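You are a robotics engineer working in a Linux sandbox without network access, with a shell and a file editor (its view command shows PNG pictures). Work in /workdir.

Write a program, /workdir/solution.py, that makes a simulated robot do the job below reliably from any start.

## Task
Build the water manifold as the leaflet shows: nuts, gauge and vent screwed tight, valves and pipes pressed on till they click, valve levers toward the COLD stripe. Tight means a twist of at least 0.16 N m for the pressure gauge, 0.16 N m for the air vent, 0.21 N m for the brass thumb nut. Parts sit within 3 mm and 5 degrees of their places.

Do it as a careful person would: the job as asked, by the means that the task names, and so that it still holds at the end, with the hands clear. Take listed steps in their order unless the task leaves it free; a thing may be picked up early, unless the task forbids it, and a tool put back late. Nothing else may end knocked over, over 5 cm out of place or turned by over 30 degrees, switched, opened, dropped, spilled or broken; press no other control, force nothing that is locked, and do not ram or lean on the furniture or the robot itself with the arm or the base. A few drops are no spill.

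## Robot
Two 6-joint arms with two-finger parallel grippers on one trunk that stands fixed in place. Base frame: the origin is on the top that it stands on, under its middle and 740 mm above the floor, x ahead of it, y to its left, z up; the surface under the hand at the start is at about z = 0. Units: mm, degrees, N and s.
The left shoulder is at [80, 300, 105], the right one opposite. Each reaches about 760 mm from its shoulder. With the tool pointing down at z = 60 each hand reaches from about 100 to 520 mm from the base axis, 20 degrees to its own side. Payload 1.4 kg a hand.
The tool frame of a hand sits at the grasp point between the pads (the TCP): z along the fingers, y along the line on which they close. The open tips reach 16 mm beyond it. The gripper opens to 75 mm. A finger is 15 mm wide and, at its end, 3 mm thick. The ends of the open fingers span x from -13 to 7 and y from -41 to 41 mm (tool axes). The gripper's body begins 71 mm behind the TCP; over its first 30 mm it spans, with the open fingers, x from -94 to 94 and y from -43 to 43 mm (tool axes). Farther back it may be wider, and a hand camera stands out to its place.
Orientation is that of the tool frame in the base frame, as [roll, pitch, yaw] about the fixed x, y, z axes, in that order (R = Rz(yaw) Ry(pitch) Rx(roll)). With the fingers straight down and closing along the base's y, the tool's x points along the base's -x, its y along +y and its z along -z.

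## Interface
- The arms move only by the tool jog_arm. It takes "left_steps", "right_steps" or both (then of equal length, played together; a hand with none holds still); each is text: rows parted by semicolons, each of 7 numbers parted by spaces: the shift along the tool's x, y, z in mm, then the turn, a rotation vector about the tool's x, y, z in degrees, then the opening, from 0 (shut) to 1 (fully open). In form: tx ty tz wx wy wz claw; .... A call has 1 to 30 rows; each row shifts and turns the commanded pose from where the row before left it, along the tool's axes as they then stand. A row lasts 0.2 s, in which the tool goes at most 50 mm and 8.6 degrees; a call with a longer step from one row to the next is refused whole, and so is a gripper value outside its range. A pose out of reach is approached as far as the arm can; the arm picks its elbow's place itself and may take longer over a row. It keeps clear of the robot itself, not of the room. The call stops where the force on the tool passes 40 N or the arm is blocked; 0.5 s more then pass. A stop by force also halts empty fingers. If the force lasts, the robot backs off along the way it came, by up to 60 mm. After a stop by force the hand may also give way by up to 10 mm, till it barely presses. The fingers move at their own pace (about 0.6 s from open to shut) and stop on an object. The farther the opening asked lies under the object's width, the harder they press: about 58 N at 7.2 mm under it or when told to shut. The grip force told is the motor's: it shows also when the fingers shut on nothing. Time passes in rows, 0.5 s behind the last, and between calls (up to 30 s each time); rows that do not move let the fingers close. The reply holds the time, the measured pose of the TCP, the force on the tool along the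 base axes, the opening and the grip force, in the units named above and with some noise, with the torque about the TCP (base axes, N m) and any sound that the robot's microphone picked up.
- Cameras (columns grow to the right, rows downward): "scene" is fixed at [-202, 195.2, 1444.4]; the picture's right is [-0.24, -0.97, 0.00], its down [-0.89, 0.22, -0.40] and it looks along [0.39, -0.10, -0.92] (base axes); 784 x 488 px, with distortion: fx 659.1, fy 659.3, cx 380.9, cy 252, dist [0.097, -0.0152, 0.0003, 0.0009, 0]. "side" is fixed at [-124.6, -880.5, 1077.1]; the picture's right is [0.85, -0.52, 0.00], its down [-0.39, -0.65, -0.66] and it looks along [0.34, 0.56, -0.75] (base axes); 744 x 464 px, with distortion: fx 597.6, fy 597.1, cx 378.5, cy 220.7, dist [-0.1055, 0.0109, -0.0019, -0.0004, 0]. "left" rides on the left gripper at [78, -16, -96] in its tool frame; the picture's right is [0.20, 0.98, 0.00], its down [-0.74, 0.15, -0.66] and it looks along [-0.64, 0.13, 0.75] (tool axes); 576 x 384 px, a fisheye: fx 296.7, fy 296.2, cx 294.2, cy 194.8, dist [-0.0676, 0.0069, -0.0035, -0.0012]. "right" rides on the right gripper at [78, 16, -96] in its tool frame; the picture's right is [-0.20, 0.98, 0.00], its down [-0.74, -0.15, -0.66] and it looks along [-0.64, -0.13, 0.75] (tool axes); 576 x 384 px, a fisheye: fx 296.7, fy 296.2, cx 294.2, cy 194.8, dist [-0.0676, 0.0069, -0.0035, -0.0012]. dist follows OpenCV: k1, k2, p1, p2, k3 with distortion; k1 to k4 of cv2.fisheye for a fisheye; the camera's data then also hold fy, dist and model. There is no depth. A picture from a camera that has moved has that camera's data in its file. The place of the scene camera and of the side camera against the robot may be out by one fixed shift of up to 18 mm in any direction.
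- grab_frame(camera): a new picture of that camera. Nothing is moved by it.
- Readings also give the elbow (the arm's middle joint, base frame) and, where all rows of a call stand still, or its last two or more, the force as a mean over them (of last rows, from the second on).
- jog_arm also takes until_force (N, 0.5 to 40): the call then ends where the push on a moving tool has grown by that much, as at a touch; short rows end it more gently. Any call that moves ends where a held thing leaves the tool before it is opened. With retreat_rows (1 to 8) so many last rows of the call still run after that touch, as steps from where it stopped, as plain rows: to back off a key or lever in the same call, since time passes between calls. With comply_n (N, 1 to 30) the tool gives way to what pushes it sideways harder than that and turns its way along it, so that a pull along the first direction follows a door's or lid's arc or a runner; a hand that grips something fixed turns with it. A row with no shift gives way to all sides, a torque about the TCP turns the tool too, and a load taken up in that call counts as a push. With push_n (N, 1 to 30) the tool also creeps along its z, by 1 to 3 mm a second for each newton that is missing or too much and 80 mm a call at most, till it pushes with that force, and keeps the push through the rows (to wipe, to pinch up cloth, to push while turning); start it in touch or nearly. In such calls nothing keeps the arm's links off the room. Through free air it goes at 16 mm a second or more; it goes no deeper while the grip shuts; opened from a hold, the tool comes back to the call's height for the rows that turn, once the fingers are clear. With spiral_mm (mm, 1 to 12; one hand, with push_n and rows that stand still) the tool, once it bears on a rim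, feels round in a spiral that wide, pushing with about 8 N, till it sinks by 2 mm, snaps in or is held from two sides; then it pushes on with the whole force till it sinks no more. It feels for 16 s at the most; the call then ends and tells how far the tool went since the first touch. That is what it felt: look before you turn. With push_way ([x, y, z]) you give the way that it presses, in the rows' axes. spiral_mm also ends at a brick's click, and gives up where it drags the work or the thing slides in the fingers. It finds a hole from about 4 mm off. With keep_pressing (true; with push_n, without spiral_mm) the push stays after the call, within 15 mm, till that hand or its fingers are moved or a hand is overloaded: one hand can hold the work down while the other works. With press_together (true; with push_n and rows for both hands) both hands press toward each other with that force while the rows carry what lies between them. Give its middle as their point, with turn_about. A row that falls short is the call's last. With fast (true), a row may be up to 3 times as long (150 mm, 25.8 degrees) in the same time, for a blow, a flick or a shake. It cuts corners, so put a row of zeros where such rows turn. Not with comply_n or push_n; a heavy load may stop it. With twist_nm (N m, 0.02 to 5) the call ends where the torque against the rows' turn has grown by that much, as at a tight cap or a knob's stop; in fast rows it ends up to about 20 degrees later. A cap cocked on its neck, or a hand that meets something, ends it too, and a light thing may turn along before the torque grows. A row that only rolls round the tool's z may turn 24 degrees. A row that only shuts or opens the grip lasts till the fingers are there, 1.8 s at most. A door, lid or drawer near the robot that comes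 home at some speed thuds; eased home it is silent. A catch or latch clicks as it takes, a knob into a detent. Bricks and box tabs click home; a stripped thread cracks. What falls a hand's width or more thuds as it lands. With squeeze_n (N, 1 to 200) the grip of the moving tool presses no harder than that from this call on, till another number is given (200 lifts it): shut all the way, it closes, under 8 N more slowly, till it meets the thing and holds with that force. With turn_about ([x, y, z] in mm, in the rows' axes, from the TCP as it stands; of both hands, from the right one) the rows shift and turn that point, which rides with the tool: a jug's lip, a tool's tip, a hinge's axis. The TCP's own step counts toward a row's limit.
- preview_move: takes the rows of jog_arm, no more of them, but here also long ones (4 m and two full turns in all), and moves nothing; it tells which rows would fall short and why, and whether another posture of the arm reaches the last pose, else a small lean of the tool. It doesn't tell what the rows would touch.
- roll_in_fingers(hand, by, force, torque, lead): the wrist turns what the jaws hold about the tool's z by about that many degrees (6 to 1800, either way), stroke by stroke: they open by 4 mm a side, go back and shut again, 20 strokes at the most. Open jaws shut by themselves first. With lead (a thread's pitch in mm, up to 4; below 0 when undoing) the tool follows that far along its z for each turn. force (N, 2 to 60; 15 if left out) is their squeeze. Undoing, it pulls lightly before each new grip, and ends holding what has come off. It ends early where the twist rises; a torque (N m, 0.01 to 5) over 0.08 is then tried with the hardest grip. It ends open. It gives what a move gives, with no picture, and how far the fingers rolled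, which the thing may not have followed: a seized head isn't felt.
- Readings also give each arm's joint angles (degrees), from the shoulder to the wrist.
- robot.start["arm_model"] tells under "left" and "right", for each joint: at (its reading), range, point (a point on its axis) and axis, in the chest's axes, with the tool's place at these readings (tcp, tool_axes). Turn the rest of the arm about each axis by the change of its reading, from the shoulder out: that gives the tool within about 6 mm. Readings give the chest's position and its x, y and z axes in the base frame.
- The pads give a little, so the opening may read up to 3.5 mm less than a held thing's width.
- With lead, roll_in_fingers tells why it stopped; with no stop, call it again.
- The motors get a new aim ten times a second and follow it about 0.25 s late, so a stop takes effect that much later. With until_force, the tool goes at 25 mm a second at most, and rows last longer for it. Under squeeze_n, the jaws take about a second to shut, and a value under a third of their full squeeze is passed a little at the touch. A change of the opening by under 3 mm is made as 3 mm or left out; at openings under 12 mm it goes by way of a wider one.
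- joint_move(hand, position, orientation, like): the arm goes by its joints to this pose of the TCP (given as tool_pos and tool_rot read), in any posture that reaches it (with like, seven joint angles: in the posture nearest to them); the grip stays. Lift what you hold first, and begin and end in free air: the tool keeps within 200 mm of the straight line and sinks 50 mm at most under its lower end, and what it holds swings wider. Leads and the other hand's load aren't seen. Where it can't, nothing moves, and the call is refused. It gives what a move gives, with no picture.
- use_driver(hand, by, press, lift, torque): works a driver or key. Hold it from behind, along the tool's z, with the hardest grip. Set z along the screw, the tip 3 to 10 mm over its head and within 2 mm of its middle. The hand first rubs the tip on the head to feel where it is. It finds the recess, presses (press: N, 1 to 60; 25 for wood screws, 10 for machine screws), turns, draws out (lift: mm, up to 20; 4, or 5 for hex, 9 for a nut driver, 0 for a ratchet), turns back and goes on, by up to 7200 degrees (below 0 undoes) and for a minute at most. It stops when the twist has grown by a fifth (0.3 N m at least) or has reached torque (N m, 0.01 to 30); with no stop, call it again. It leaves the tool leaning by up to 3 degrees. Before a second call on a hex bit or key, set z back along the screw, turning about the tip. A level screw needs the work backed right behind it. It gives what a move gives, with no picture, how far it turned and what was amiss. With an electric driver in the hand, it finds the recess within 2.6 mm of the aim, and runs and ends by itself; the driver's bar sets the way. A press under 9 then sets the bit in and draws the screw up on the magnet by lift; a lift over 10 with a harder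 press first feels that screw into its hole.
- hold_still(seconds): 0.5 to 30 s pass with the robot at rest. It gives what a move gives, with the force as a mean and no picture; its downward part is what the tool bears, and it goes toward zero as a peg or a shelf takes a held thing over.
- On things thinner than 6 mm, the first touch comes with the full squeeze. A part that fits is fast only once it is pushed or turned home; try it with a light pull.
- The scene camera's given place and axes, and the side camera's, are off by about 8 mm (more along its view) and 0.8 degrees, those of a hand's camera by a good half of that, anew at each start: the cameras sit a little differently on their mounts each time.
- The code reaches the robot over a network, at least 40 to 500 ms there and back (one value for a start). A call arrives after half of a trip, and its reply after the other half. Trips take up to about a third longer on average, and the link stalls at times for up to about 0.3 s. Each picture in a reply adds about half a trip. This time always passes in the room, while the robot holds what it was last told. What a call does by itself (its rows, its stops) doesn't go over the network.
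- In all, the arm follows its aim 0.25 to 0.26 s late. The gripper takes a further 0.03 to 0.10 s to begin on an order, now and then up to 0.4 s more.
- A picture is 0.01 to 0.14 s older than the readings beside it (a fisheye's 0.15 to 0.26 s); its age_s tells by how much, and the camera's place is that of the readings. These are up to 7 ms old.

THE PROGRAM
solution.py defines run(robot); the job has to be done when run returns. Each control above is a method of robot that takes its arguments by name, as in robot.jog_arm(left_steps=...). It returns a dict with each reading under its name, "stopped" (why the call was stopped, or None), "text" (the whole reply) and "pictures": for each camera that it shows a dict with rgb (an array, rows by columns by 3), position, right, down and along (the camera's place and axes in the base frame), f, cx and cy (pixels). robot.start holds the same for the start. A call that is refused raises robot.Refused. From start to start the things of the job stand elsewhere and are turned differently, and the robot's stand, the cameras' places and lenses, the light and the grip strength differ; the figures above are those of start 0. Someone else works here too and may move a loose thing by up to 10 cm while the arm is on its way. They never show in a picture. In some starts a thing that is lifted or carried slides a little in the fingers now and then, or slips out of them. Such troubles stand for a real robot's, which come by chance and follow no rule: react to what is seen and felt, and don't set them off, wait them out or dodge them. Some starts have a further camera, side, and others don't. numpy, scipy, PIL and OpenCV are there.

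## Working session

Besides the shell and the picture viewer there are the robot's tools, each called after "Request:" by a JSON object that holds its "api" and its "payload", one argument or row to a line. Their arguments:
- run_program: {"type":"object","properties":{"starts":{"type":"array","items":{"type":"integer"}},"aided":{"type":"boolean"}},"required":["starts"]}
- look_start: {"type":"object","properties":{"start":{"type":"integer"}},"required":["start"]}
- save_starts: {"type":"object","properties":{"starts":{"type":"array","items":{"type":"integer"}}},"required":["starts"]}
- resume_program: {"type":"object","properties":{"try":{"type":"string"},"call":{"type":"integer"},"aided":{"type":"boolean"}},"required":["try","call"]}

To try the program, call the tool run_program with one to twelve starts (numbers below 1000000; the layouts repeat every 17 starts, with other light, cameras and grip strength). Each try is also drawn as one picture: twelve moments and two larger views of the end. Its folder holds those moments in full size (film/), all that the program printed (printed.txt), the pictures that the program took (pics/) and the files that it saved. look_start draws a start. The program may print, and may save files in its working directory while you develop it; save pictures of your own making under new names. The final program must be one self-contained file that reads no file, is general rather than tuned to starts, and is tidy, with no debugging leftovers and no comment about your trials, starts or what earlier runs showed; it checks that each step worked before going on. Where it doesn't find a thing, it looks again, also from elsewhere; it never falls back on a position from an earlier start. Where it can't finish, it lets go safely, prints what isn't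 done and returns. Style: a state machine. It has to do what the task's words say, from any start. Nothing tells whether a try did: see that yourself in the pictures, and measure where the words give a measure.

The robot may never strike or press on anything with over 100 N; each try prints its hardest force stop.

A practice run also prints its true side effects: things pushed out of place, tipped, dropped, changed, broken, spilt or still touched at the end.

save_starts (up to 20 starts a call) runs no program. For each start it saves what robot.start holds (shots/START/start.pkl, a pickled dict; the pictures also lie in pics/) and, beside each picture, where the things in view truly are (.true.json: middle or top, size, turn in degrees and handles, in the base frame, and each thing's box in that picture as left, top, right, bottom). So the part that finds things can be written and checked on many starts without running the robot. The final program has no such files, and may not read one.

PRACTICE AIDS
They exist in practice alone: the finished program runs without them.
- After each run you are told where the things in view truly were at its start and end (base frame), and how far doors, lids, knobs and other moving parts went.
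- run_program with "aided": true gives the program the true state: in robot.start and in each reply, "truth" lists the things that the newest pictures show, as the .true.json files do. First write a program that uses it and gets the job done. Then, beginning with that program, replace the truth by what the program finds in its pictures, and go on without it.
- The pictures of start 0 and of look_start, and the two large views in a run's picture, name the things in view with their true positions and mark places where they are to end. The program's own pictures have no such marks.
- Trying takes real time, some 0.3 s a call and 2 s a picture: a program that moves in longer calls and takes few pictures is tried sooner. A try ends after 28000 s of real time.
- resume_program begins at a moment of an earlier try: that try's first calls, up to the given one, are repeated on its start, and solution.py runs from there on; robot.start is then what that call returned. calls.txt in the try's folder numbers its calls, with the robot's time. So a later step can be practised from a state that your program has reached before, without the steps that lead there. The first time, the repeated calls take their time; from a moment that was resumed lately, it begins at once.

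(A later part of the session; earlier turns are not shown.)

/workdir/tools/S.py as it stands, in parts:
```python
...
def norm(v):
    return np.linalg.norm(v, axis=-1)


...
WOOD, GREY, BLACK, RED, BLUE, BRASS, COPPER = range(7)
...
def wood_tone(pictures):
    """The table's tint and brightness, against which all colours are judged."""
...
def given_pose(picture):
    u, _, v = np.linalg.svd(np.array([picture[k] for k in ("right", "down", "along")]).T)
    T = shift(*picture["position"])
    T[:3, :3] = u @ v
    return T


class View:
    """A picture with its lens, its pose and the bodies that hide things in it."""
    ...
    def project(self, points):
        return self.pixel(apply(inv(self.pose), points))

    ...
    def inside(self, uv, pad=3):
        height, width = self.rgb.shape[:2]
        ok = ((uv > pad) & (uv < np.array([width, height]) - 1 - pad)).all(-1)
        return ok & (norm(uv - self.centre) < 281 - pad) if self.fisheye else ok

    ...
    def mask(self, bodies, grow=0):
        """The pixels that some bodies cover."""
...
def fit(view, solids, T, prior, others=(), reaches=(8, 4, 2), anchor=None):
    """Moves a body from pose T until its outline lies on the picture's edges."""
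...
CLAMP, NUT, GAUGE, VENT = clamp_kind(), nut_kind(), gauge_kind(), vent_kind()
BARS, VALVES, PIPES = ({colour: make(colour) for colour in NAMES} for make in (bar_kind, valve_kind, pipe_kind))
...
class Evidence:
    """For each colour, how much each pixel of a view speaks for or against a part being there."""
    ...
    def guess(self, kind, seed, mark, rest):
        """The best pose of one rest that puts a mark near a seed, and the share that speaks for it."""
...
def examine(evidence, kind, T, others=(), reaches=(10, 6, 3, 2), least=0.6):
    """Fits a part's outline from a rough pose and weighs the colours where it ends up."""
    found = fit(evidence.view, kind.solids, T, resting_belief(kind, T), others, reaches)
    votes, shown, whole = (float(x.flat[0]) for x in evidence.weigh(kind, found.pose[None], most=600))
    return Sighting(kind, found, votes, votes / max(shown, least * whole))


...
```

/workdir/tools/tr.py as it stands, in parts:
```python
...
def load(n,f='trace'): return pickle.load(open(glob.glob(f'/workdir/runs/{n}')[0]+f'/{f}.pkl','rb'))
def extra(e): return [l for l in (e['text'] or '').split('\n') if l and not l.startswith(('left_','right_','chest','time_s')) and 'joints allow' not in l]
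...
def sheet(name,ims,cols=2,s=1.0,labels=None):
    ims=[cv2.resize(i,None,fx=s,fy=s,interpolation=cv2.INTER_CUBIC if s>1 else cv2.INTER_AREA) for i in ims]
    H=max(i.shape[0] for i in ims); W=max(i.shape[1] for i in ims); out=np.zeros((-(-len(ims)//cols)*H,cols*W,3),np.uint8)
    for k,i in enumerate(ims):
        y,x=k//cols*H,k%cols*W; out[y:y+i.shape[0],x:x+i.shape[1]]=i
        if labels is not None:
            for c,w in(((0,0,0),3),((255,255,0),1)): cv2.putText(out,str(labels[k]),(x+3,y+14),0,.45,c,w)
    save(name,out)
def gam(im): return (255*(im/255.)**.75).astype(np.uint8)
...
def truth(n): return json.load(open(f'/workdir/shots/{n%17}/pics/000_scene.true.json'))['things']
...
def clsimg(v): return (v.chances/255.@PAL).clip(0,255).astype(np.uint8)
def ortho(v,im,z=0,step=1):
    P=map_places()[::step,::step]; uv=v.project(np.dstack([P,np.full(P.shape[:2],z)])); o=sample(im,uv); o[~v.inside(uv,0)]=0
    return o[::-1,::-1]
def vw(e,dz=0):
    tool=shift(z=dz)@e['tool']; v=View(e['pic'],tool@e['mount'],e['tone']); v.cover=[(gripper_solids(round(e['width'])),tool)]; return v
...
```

View /workdir/v/a.png

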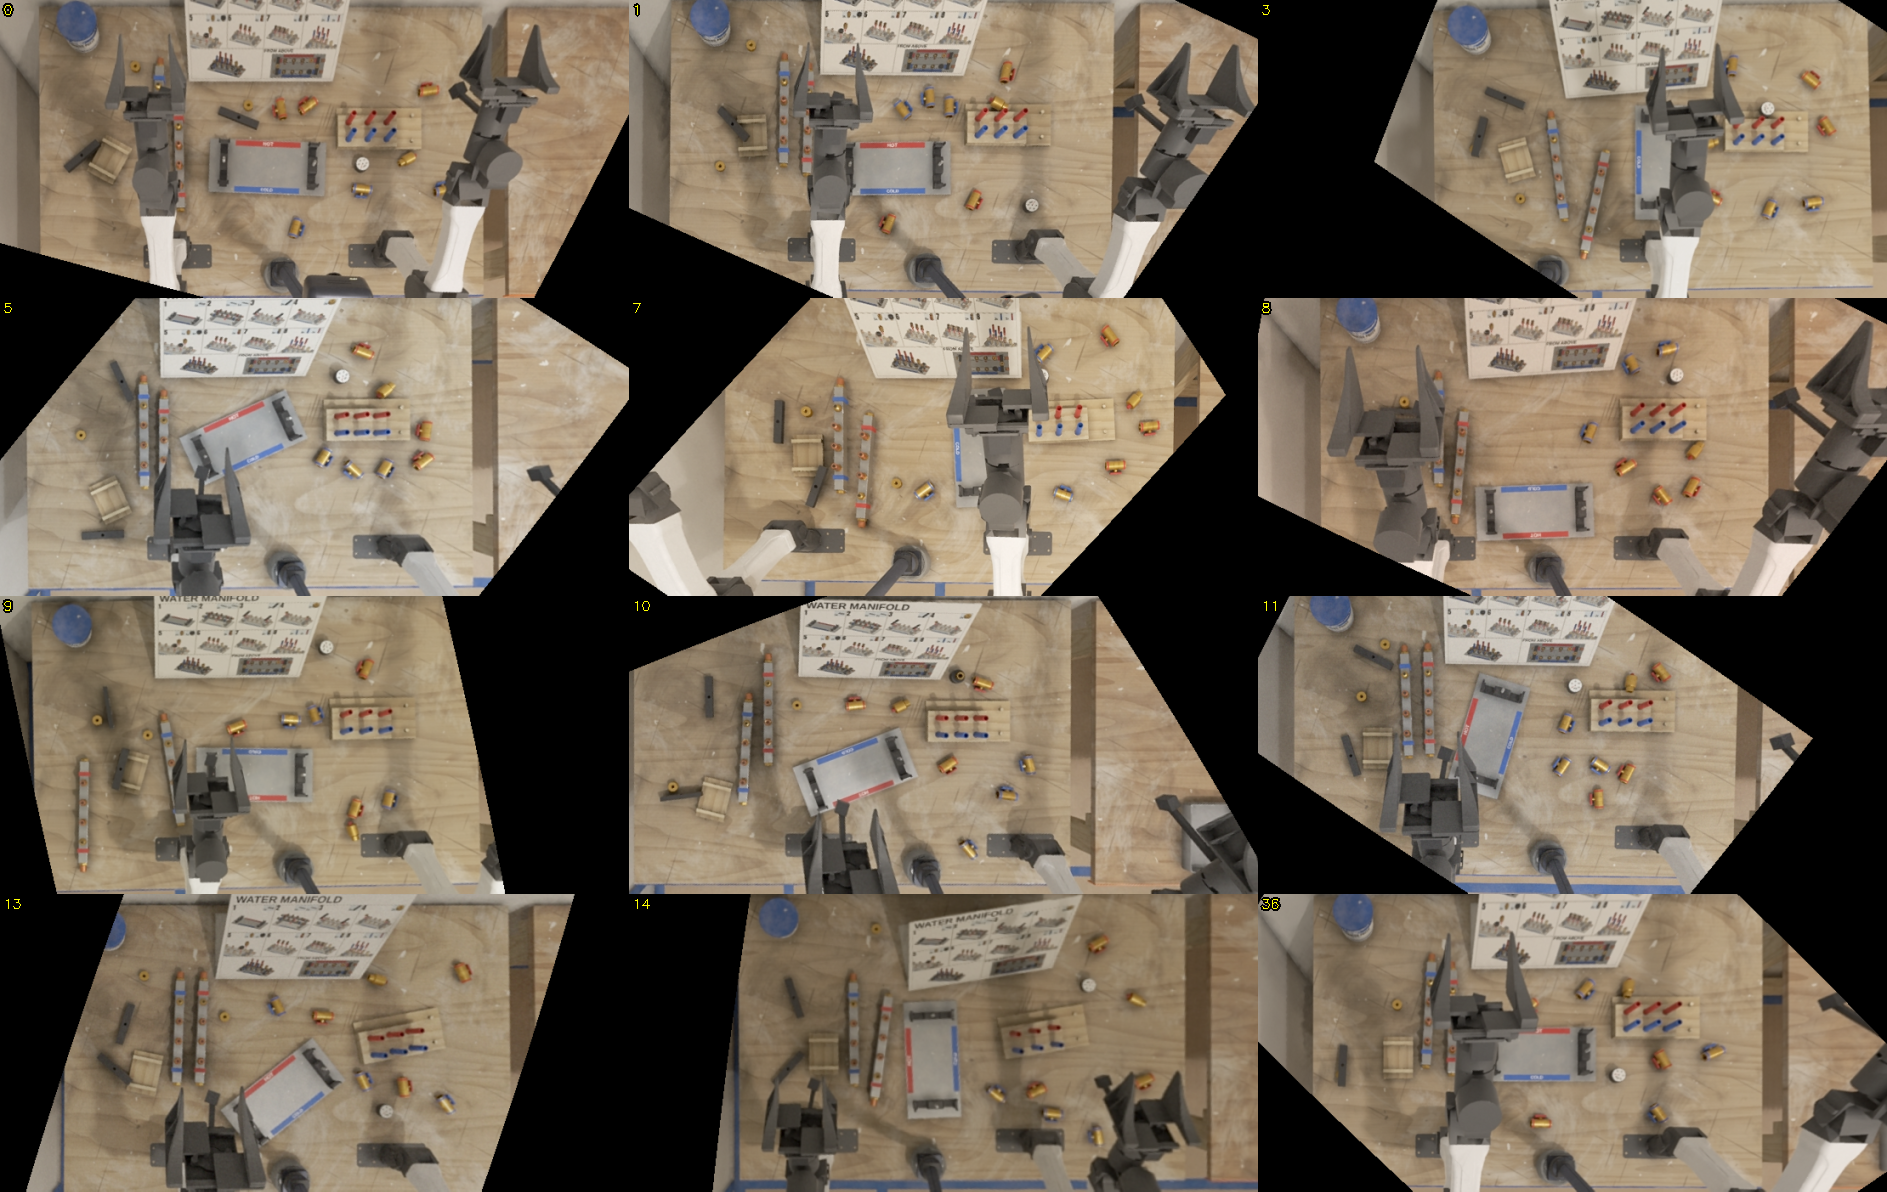

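```bash
cd /workdir/runs; grep -h -E "truth|snap|offer|pull" 012_start13/say.txt 012_start1/say.txt | cut -c1-210; grep -h -E "truth" 011_start*/printed.txt 011_start*/say.txt 2>/dev/null| cut -c1-150; grep -h -E "stroke|down|arc" 012_start0/say.txt 012_start5/say.txt | cut -c1-260
```

```text
[81]  offer held 0.6 [-0.  0. -0.  0. -0. -0.] plate 0.93 [ 0.6 -0.  -0.7  0.1  0.  -0.1] miss [0.4 0.2 0.8] droop [ 0.08 -0.13  0.37 -0.05  0.03  0.08] tilt 0.0
[91]  truth red banded manifold bar [ 7.5 37.3 41. ] -52.0 0 [14.0, 68.0]
[119]  offer held 0.57 [-0.  -0.1 -0.1  0.1 -0.   0. ] plate 0.72 [-0.4  0.4 -0.2 -0.1 -0.2  0. ] miss [ 0.5 -0.1  0.9] droop [ 0.05  0.09  0.23 -0.03  0.02  0.1 ] tilt 10.0
[131]  truth blue banded manifold bar [  8.9 -37.4  41. ] -52.0 0 [14.0, 68.0]
[220]  offer held 0.67 [ 0.4  0.  -0.4 -0.1 -0.   0.1] plate 0.62 [-1.  -1.  -0.6 -0.   0.1 -0. ] miss [ 0.4 -0.8 -1.4] droop [0. 0. 0. 0. 0. 0.] tilt 1.0
[306]   press 22 [-0.8  0.8  0.2  0.4  0.7  0.1] [ 0.7  1.  23.2] [ -3.3   3.4 -26. ] ['heard: snap']
[307]   pull [-0.5 -1.5  2.6 -0.2  0.5  0.1] []
[312]  truth red shutoff valve [-83.   31.8  76. ] -51.0 1 [48.0, 105.0]
[342]  offer held 0.81 [-0.4 -0.1  0.2 -0.2  0.5  0.1] plate 0.57 [ 0.7  1.3  0.8 -0.1  0.2  0. ] miss [-0.2 -0.4  0.3] droop [0. 0. 0. 0. 0. 0.] tilt 20.0
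[434]   press 22 [-3.3 -0.5 -5.7 -0.2  1.3 -0.1] [-1.4 -2.7 17.2] [ -2.5  -6.1 -22.6] ['heard: snap']
[436]   pull [ 0.5  0.3 -2.  -0.   0.1 -0.2] []
[441]  truth red pipe tail [-83.7  37.5 123. ] -37.0 0 [83.0, 163.0]
[470]  offer held 0.88 [-0.4 -0.   0.3  0.   0.2  0. ] plate 0.52 [ 0.8  0.8  0.9 -0.1 -0.1 -0.1] miss [ 0.5 -0.6 -0.6] droop [0. 0. 0. 0. 0. 0.] tilt 10.0
[485]   pull [ 1.3  0.5  6.  -0.1 -1.   0. ] []
[489]  truth red pipe tail [-84.3  36.7 123. ] -37.0 0 [83.0, 163.0]
[575]  offer held 0.68 [ 0.3 -0.  -0.3 -0.5 -0.1 -0.3] plate 0.64 [ 1.3 -0.1 -1.   0.3 -0.4  0.1] miss [ 0.6 -0.6 -1.2] droop [0. 0. 0. 0. 0. 0.] tilt 0.0
[588]   press 28 [ 0.2 -0.5  0.4 -0.  -0.1 -0.2] [-1.2 -0.4 26.1] [ -2.3   1.9 -28.5] ['heard: snap']
[589]   pull [-1.4 -0.1  3.3  0.1 -0.1 -0.3] []
[593]  truth red shutoff valve [-28.   30.8  76. ] -52.0 1 [48.0, 104.0]
[626]  offer held 0.78 [ 0.1  0.  -0.1 -0.2  0.1  0.1] plate 0.5 [ 0.7  0.8 -0.2  0.1  0.   0.2] miss [-1.1  0.5  0.5] droop [-0.06  0.21 -0.48  0.4  -0.03  0.05] tilt 20.0
[642]   press 34 [ -5.8  -1.2 -11.7  -0.1   2.1  -0.2] [ 1.6  2.3 29.6] [ -0.8  -0.7 -28.9] ['heard: snap']
[643]   pull [ 0.7 -0.1 -1.6  0.1 -0.1 -0.3] []
[648]  truth red pipe tail [-84.3  36.7 123. ] -37.0 0 [83.0, 163.0]
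[92]  offer held 0.64 [-0.  -0.1 -0.   0.1 -0.   0.1] plate 0.94 [ 1.5 -0.1 -0.5  0.2 -0.  -0.2] miss [-0.8  0.7 -0.1] droop [-0.02  0.31 -0.25 -0.02  0.06 -0.04] tilt 1.0
[103]  truth red banded manifold bar [ 9.6 36.8 41. ] -89.0 0 [14.0, 68.0]
[132]  offer held 0.58 [-0.  -0.2 -0.   0.4 -0.1  0. ] plate 0.68 [ 1.1  0.7  0.4  0.3 -0.1 -0.1] miss [ 0.3 -0.1  1.7] droop [0. 0. 0. 0. 0. 0.] tilt 1.0
[143]  truth blue banded manifold bar [  9.3 -38.2  41. ] -89.0 0 [14.0, 68.0]
[188]  offer held 0.69 [ 0.   0.  -0.1  0.1 -0.1  0.1] plate 0.67 [ 0.4  0.  -0.8  0.3  0.1  0. ] miss [ 2.3 -0.4  0.3] droop [ 0.46  0.52  0.38  0.34 -0.1   0.03] tilt 1.0
[369]  offer held 0.9 [-0.1 -0.  -0.   0.  -0.   0. ] plate 0.55 [ 0.7 -0.6  0.7  0.1  0.3  0.7] miss [ 0.2 -0.8 -0.9] droop [ 0.08  1.14 -1.03  0.29  0.1   0.1 ] tilt 9.0
[386]   pull [-0.1  1.1  7.4  0.1 -1.2  0.3] ['stops so far: 2, the hardest at 40 N']
[391]  truth red pipe tail [201.9 109.   49. ] -108.0 9 [7.0, 90.0]
[86]  truth red banded manifold bar [ 9.7 36.4 41. ] -92.0 0 [14.0, 68.0]
[122]  truth blue banded manifold bar [  8.3 -37.7  41. ] -92.0 0 [14.0, 68.0]
[160]  truth clamp bar [-128.1   -0.5   48. ] -92.0 0 [42.0, 54.0]
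[195]  truth clamp bar [128.3  -5.5  71. ] 86.0 24 [40.0, 101.0]
[260]  truth pressure gauge [211.6 -72.2  18. ] -22.0 0 [0.0, 35.0]
[360]  truth air vent [185.8  -9.2  28. ] 95.0 0 [0.0, 55.0]
[427]  truth blue shutoff valve [  71.2 -130.3   28. ] 91.0 180 [0.0, 56.0]
[471]  truth red pipe tail [284.  134.1  48. ] -90.0 0 [8.0, 88.0]
[99]  truth red banded manifold bar [ 9.6 36.8 41. ] -89.0 0 [14.0, 68.0]
[140]  truth blue banded manifold bar [ 10.3 -38.2  41. ] -89.0 0 [14.0, 68.0]
[176]  truth clamp bar [-128.1   -1.8   48. ] -89.0 0 [42.0, 54.0]
[214]  truth clamp bar [116.3  18.   68. ] -115.0 126 [37.0, 99.0]
[298]  truth blue shutoff valve [-82.8 -44.6  76. ] 91.0 180 [48.0, 104.0]
[352]  truth red pipe tail [240.2 122.8  48. ] -93.0 0 [8.0, 88.0]
[87]  truth red banded manifold bar [ 8.9 37.4 41. ] -52.0 0 [14.0, 68.0]
[123]  truth blue banded manifold bar [  9.7 -38.   41. ] -52.0 0 [14.0, 68.0]
[152]  truth clamp bar [-128.1   -1.5   48. ] -52.0 0 [42.0, 54.0]
[185]  truth clamp bar [127.6  -0.7  49. ] -52.0 5 [42.0, 56.0]
[252]  truth red shutoff valve [-85.   30.9  77. ] -53.0 0 [49.0, 105.0]
[296]  truth red pipe tail [-59.   -0.8  50. ] 131.0 90 [39.0, 61.0]
[372]  truth red pipe tail [-59.   -0.8  50. ] 130.0 90 [39.0, 61.0]
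[308]  arc -340.0 200
[370]   down [-0.1 -1.2 16.7] [ 0.1 -1.4 12. ] ([67.0, 81.0], 51.0, 0)
[382]   stroke 0 [(12.0, 0.23, -0.1), (12.2, 0.16, 0.6), (12.1, 0.04, 0.4), (6.6, 0.08, 0.5), (6.4, 0.17, 0.6)] [ 1.1 -0.8  6.5] ([61.0, 75.0], -148.0, 0)
[403]   stroke 1 [(6.5, 0.15, 0.2), (6.4, 0.18, 0.7), (6.3, 0.06, 0.5), (5.8, 0.11, 0.7), (5.9, 0.04, 0.6)] [1.9 2.1 6.1] ([60.0, 74.0], 9.0, 0)
[424]   stroke 2 [(6.0, 0.15, 0.1), (6.1, 0.19, 0.9), (5.7, 0.05, 0.4), (5.8, -0.01, 0.4), (5.3, 0.16, 0.8)] [1.4 1.4 5.5] ([60.0, 74.0], 171.0, 0)
[445]   stroke 3 [(5.1, 0.14, 0.2), (4.8, 0.12, 0.5), (4.8, 0.12, 0.8), (4.5, 0.01, 0.4), (4.0, 0.03, 0.6)] [1.7 1.5 4.1] ([59.0, 73.0], -30.0, 0)
[466]   stroke 4 [(3.9, 0.33, 0.3), (3.4, 0.21, 0.7), (3.0, 0.09, 0.6), (2.9, -0.0, 0.6), (2.6, -0.07, 0.5)] [1.7 1.2 2.5] ([58.0, 72.0], 140.0, 0)
[487]   stroke 5 [(1.5, 0.21, 0.4), (1.4, 0.17, 0.7), (1.1, 0.08, 0.5), (1.1, 0.07, 0.7), (1.1, 0.0, 0.6)] [0.9 0.9 1.2] ([58.0, 72.0], -60.0, 0)
[508]   stroke 6 [(0.0, 0.26, 0.6), (-0.2, 0.36, 0.8), (-0.4, 0.08, 0.6), (-0.6, 0.01, 0.6), (-0.6, -0.19, 0.4)] [ 1.2 -0.1 -0.8] ([57.0, 71.0], 97.0, 0)
[532]   stroke 7 [(14.2, -0.29, -0.4, 'stops so far: 1, the hardest at 40 N'), (14.3, -0.35, 0.1, 'stops so far: 1, the hardest at 40 N'), (14.5, -0.11, 0.1, 'stops so far: 1, the hardest at 40 N'), (14.4, 0.05, -0.1, 'stops so far: 1, the hardest at 40 N'), (
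[552]   stroke 8 [(6.5, -0.04, -0.1, 'stops so far: 1, the hardest at 40 N'), (6.2, -0.12, 0.0, 'stops so far: 1, the hardest at 40 N'), (6.0, -0.02, 0.1, 'stops so far: 1, the hardest at 40 N'), (5.8, 0.13, 0.3, 'stops so far: 1, the hardest at 40 N'), (5.5, 
[576]  arc -190.0 200
[599]   down [-0.8  0.9 11.6] [-0.2  1.8  6.3] ([53.0, 89.0], -162.0, 1)
[610]   stroke 0 [(5.8, 0.17, 0.9, 'stops so far: 1, the hardest at 40 N'), (5.7, 0.09, 0.9, 'stops so far: 1, the hardest at 40 N'), (5.8, 0.1, 0.6, 'stops so far: 1, the hardest at 40 N'), (5.8, 0.24, 0.7, 'stops so far: 1, the hardest at 40 N'), (5.2, 0.35,
[631]   stroke 1 [(7.0, 0.15, 0.2, 'stops so far: 1, the hardest at 40 N'), (6.9, 0.03, 0.3, 'stops so far: 1, the hardest at 40 N'), (6.9, 0.09, 0.6, 'stops so far: 1, the hardest at 40 N'), (6.7, 0.2, 0.7, 'stops so far: 1, the hardest at 40 N'), (6.2, 0.38,
[652]   stroke 2 [(5.2, 0.05, -0.1, 'stops so far: 1, the hardest at 40 N'), (5.2, 0.12, 0.7, 'stops so far: 1, the hardest at 40 N'), (5.0, 0.11, 0.8, 'stops so far: 1, the hardest at 40 N'), (4.5, 0.09, 0.6, 'stops so far: 1, the hardest at 40 N'), (4.2, 0.2
[690]  down None [ 1.9  0.7  0.7  0.2  0.1 -0.1] tilt 57.0 [-0.5  2.4  4.3]
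[707]  arc -185.0 200
[724]   down [-0.5  0.2 10.2] [-0.   0.8  6.6] ([53.0, 109.0], -58.0, 0)
[769]  roll [-0.   5.  -2.3] 29.1 ['stops so far: 1, the hardest at 40 N', 'fingers rolled: 243.0', 'strokes: 5', 'stopped: the arm has no room for the strokes'] ([52.0, 107.0], 59.0, 0)
[275]  arc -340.0 200
[290]   down [-0.3  0.9 16.7] [ 0.   1.4 11.3] ([65.0, 80.0], -32.0, 1)
[322]  roll [-1.7  4.2  2.6] 26.9 ['fingers rolled: 235.0', 'strokes: 5', 'stopped: the arm has no room for the strokes'] ([61.0, 75.0], 97.0, 0)
```

```bash
cd /workdir/tools; cat t8.py; sed -n 1,40p ../exp/e1.py | cut -c1-260; python - <<'E'
from tr import *
for run,a,b in (('011_start1',280,299),('011_start13',236,253)):
    print(run)
    for e in load(run):
        if a<e['t']<b: print(round(e['t']),e['tool'][:3,3].round(1),e['r']['wrist_force'],e['r']['grip_width'],extra(e))
E
```

```text
from tr import *
import sys
T=load(sys.argv[1]); a,b=map(float,sys.argv[2:4])
for e in T:
    if a<=e['t']<=b: print(f"{e['t']:.1f} {e['hand'][0]}",e['tool'][:3,3].round(1),'lag',(np.array(e['r']['tool_pos'])-e['aim'][:3,3]).round(1),'F',e['r']['wrist_force'],'w',e['r']['grip_width'],e['r']['finger_force'],*extra(e))
def hull(robot):
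    C=begin(robot,(1,)); h=C.hands[1]; B=C.bench; h.opening=40
    H=B.heights(); room=cv2.distanceTransform((H<1).astype(np.uint8),cv2.DIST_L2,5)*CELL; P=map_places(); r=norm(P-shoulder(-1)[:2]); room[(r<260)|(r>400)|(P[...,0]<150)|(P[...,1]<-560)]=0
    spot=np.r_[P[np.unravel_index(room.argmax(),room.shape)],0]; say('spot',spot,room.max())
    for ax,tilt in [('y',0),('y',30),('y',45),('y',55),('y',-30),('y',-50),('y',-62),('x',45),('x',58)]:
        R=turn('z',np.arange(0,360,10.))@turn(ax,tilt)@turn('y',180); T=shift(*spot)@shift(z=75)@R
        ter=Terrain(np.where(H>0,H+60,0).astype(np.float32),h.arm); q=h.arm.solve(T); m=np.minimum(margin(q),margin(h.arm.solve(shift(z=-70)@T)))*ter.admits(q,40,NEAR)
        if m.max()<2: say(ax,tilt,'no'); continue
        T=T[m.argmax()]; C.go(h,q[m.argmax()]); h.settle(T,2,1)
        pts=np.vstack([finger_corners(40,s).reshape(-1,3) for s in (-1,1)]); low=apply(T,pts)[:,2].min()-75
        out=[]
        for z in np.arange(min(69,22-low+abs(tilt)*.6),-low-12,-3.):
            r=h.glide(shift(z=z-75)@T,3); out.append((round(h.tool[2,3],1),round(h.tool[2,3]-z,1),round(force(h)[2],1)))
            if r or out[-1][1]>4.5: break
        say(ax,tilt,'finger z',round(-low,1),[tuple(map(float,o)) for o in out[-4:]]); h.glide(T,15)
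def assemble(robot,first):
    C=begin(robot); S=C.bench.steps
    for st in S[:4]: lay(C,st)
    for st in [S[i] for i in first]:
        try:
            h,pose=bring(C,st); pose=offer(C,h,st,pose); hold=C.holds[h]; down=list((-UP@h.aim[:3,:3]).round(3))
            if st.joint=='screw':
                r=raw(h,n=8,push_n=4,push_way=down); say(' push',where(C,h,pose),force(h),remark(r))
                for k in range(3):
                    r=robot.roll_in_fingers(hand=h.name,by=720,lead=1.5,torque=st.torque*1.4); h.note(r); say(' roll',where(C,h,pose)[:3],h.width,remark(r))
                    if r['stopped'] or 'twist' in ' '.join(remark(r)): break
                h.aim=h.read_pose()
            else:
                for n in (6,15,30):
                    r=raw(h,n=8,push_n=n,push_way=down); say(' push',n,where(C,h,pose),force(h),remark(r))
                h.aim=h.read_pose()
            seated(C,h,st)
        except Setback as e:
            say('SETBACK',e)
            if any(C.holds.values()): break
    for h in C.hands: C.park(h)
def run(robot):
    n=startno()
    try:
        if n==36: hull(robot)
011_start1
281 [269.8 190.1 136.7] [-1.0, 1.4, -0.3] 37.2 []
282 [269.9 190.1 136.7] [-1.5, 0.5, -0.5] 37.2 []
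285 [257.4 185.8 107.4] [1.9, 1.7, 0.6] 37.2 []
287 [257.2 185.2 109. ] [0.3, 0.5, 0.0] 37.2 []
290 [257.9 185.1 103.6] [2.4, 2.4, 7.2] 37.2 []
292 [256.7 184.   87.5] [0.4, 1.6, 0.5] 37.2 []
294 [255.9 183.8  82.9] [0.1, 15.7, 27.5] 37.2 []
296 [257.5 183.2  54.1] [0.2, 0.3, 1.9] 52.1 []
297 [262.6 181.8  56.3] [0.3, 1.3, -2.1] 52.1 []
298 [262.6 181.8  56.3] [0.4, 2.1, -1.6] 52.1 []
011_start13
239 [220.8  94.2 150.3] [-2.4, -1.8, -1.7] 37.1 []
240 [221.   94.2 150.3] [-3.9, -3.5, -1.9] 37.1 []
242 [214.5  94.3 112.8] [0.5, 0.1, 0.9] 37.1 []
245 [213.9  94.1 104.8] [3.9, 1.0, 5.0] 37.1 []
247 [212.6  94.4  92.4] [4.6, -1.3, 8.7] 37.1 []
249 [210.7  96.   85.6] [3.5, -8.3, 17.2] 37.1 []
250 [209.   94.2  68.3] [-1.9, -0.7, 17.4] 52.3 ['heard: snap']
251 [207.7  94.4  69. ] [-5.3, -4.3, 3.6] 52.3 []
252 [207.7  94.4  68.9] [-5.8, -3.7, 2.4] 52.3 []
```

```bash
cd /workdir/tools; cat > t12.py <<'E'
from tr import *
import sys
want=sys.argv[1]; ims=[];lab=[]
for n in (9,10,13,5,7,11):
    L=load(f'010_start{n}','log'); k=0
    for i,e in enumerate(L):
        if e['tag']!='survey': continue
        v=vw(e)
        for t in truth(n):
            if want in t['name']:
                c=np.array(t['centre']); uv=v.project(c); d=norm(c-v.eye)
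                if v.inside(uv,30) and d<380 and not v.mask(v.cover,10)[int(uv[1]),int(uv[0])] and k<4:
                    x,y=uv.astype(int); r=int(min(28,10000/d+4)); k+=1
                    ims.append(np.vstack([cv2.resize(a[y-r:y+r,x-r:x+r],(150,150),interpolation=cv2.INTER_CUBIC) for a in (gam(v.rgb),clsimg(v))])); lab.append(f'{n}:{i} {d:.0f}')
sheet('a',ims[:22],11,1,lab)
E
python t12.py 'blue shut'
```

```text
(no output)
```

View /workdir/v/a.png

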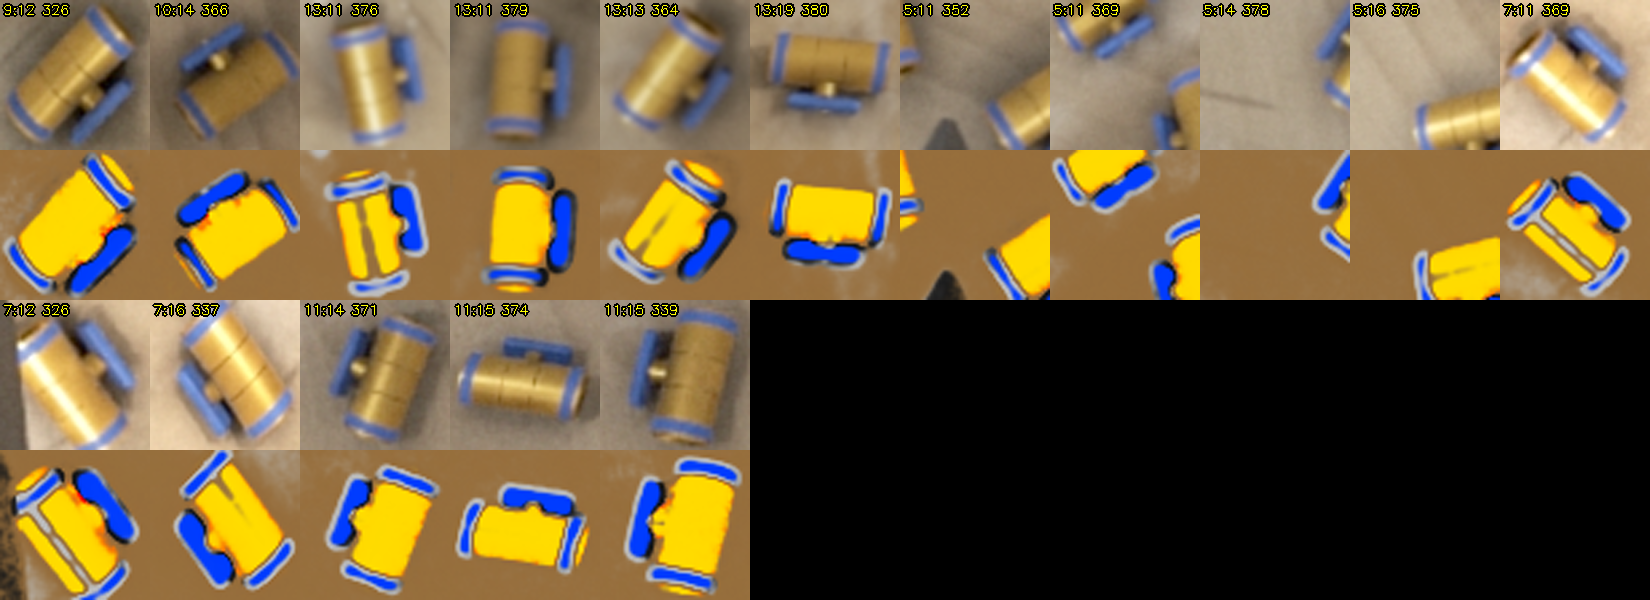

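```bash
cd /workdir/tools; cat > t13.py <<'E'
from tr import *
import time
SM=[CLAMP,NUT,GAUGE,VENT,*VALVES.values()]
for n,i in ((9,12),(13,11),(7,16),(11,15)):
    e=load(f'010_start{n}','log')[i]; v=vw(e); ev=Evidence(v)
    for t in truth(n):
        c=np.array(t['centre'])
        if 'shutoff' in t['name'] and v.inside(v.project(c),30) and norm(c-v.eye)<460:
            print(n,i,t['name'],round(norm(c-v.eye)))
            seeds=ev.seeds(BRASS,c,40); G=[]
            for s in seeds:
                G+=[(k,*ev.guess(k,s,m,r)) for k in SM for col,m in k.marks if col==BRASS for r in k.rests]
            G.sort(key=lambda g:-g[2]*g[3]); print('  seeds',len(seeds),[(g[0].name,round(g[2]),round(g[3],2)) for g in G[:6]])
            print('  ',[(s.kind.name,round(s.support),round(s.share,2),round(s.fit.score,2)) for s in (examine(ev,*g[:2]) for g in G[:6])])
E
python t13.py 2>&1 | sed 's/np.float[0-9]*//g'
```

```text
9 12 blue shutoff valve 326
  seeds 1 [('nut', 596, (0.87)), ('nut', 494, (0.93)), ('blue valve', 905, (0.49)), ('vent', 716, (0.52)), ('vent', 681, (0.51)), ('vent', 659, (0.5))]
   [('nut', 511, 0.74, 0.43), ('nut', 461, 0.88, 0.31), ('blue valve', 883, 0.48, 0.83), ('vent', 613, 0.45, 0.36), ('vent', 703, 0.52, 0.48), ('vent', 617, 0.47, 0.39)]
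13 11 red shutoff valve 358
  seeds 1 [('nut', 535, (0.85)), ('red valve', 894, (0.48)), ('vent', 740, (0.58)), ('gauge', -962, (-0.42)), ('vent', 710, (0.53)), ('nut', 367, (0.92))]
   [('nut', 455, 0.71, 0.48), ('red valve', 997, 0.54, 0.73), ('vent', 602, 0.48, 0.39), ('gauge', -957, -0.42, 0.0), ('vent', 677, 0.5, 0.43), ('nut', 354, 0.89, 0.28)]
13 11 blue shutoff valve 376
  seeds 2 [('nut', 309, (0.61)), ('nut', 291, (0.58)), ('nut', 324, (0.47)), ('nut', 307, (0.45)), ('gauge', -342, (-0.24)), ('vent', 327, (0.23))]
   [('nut', 147, 0.3, 0.65), ('nut', 196, 0.39, 0.47), ('nut', 248, 0.36, 0.41), ('nut', 239, 0.35, 0.44), ('gauge', -333, -0.23, 0.17), ('vent', 141, 0.1, 0.25)]
13 11 blue shutoff valve 379
  seeds 1 [('nut', 571, (0.82)), ('nut', 492, (0.89)), ('vent', 575, (0.42)), ('gauge', -726, (-0.3)), ('blue valve', 627, (0.33)), ('vent', 521, (0.38))]
   [('nut', 455, 0.65, 0.44), ('nut', 388, 0.71, 0.45), ('vent', 542, 0.4, 0.31), ('gauge', -782, -0.32, 0.2), ('blue valve', 699, 0.37, 0.71), ('vent', 443, 0.33, 0.33)]
7 16 red shutoff valve 381
  seeds 0 []
   []
7 16 blue shutoff valve 337
  seeds 1 [('nut', 404, (0.93)), ('nut', 459, (0.71)), ('blue valve', 694, (0.37)), ('vent', 511, (0.4)), ('gauge', -698, (-0.3)), ('blue valve', 433, (0.41))]
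   [('nut', 377, 0.9, 0.44), ('nut', 393, 0.6, 0.48), ('blue valve', 767, 0.41, 0.89), ('vent', 454, 0.36, 0.48), ('gauge', -696, -0.3, 0.05), ('blue valve', 218, 0.21, 0.53)]
11 15 red shutoff valve 345
  seeds 1 [('vent', 804, (0.62)), ('vent', 779, (0.58)), ('red valve', 925, (0.48)), ('nut', 457, (0.93)), ('vent', 756, (0.54)), ('nut', 527, (0.78))]
   [('vent', 602, 0.47, 0.4), ('vent', 734, 0.54, 0.54), ('red valve', 1056, 0.55, 0.72), ('nut', 437, 0.89, 0.4), ('vent', 714, 0.52, 0.29), ('nut', 508, 0.75, 0.49)]
11 15 red shutoff valve 333
  seeds 1 [('vent', 814, (0.65)), ('red valve', 976, (0.53)), ('vent', 769, (0.59)), ('vent', 785, (0.57)), ('nut', 512, (0.82)), ('gauge', -936, (-0.41))]
   [('vent', 604, 0.48, 0.49), ('red valve', 1028, 0.56, 0.7), ('vent', 616, 0.47, 0.44), ('vent', 502, 0.37, 0.4), ('nut', 372, 0.59, 0.32), ('gauge', -927, -0.41, 0.0)]
11 15 blue shutoff valve 374
  seeds 1 [('nut', 533, (0.91)), ('nut', 526, (0.74)), ('blue valve', 684, (0.35)), ('vent', 544, (0.42)), ('vent', 541, (0.4)), ('vent', 535, (0.39))]
   [('nut', 464, 0.79, 0.51), ('nut', 431, 0.61, 0.51), ('blue valve', 785, 0.4, 0.76), ('vent', 447, 0.35, 0.38), ('vent', 532, 0.39, 0.42), ('vent', 473, 0.34, 0.31)]
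11 15 blue shutoff valve 339
  seeds 1 [('nut', 561, (0.85)), ('blue valve', 887, (0.47)), ('nut', 408, (0.9)), ('vent', 672, (0.49)), ('blue valve', 602, (0.54)), ('vent', 535, (0.6))]
   [('nut', 524, 0.79, 0.42), ('blue valve', 913, 0.48, 0.65), ('nut', 362, 0.81, 0.35), ('vent', 563, 0.41, 0.31), ('blue valve', 522, 0.46, 0.56), ('vent', 489, 0.56, 0.38)]
```

```bash
cd /workdir/tools; python - <<'E'
from tr import *
ims=[];lab=[]
for n in (0,1,5,8,9,10,13,14):
    L=load(f'010_start{n}','log'); p=[e for e in L if e['tag']=='scene'][0]['pic']; v=View(p,given_pose(p),wood_tone([p['rgb']]))
    g=np.log(cv2.GaussianBlur(v.rgb[...,1].astype(np.float32),(0,0),0.8)+4)
    dark=cv2.morphologyEx(g,cv2.MORPH_BLACKHAT,np.ones((7,7),np.uint8))
    m=cv2.GaussianBlur(np.minimum(dark,0.4),(0,0),2.5)
    im=np.dstack([(m*1200).clip(0,255).astype(np.uint8)]*3); im[m>0.11]=(255,0,0)
    ims+=[np.ascontiguousarray(ortho(v,a,0,1)[60:350,80:440]) for a in (gam(v.rgb),im)]; lab+=[n,n]
sheet('a',ims,4,1.1,lab)
E
```

```text
(no output)
```

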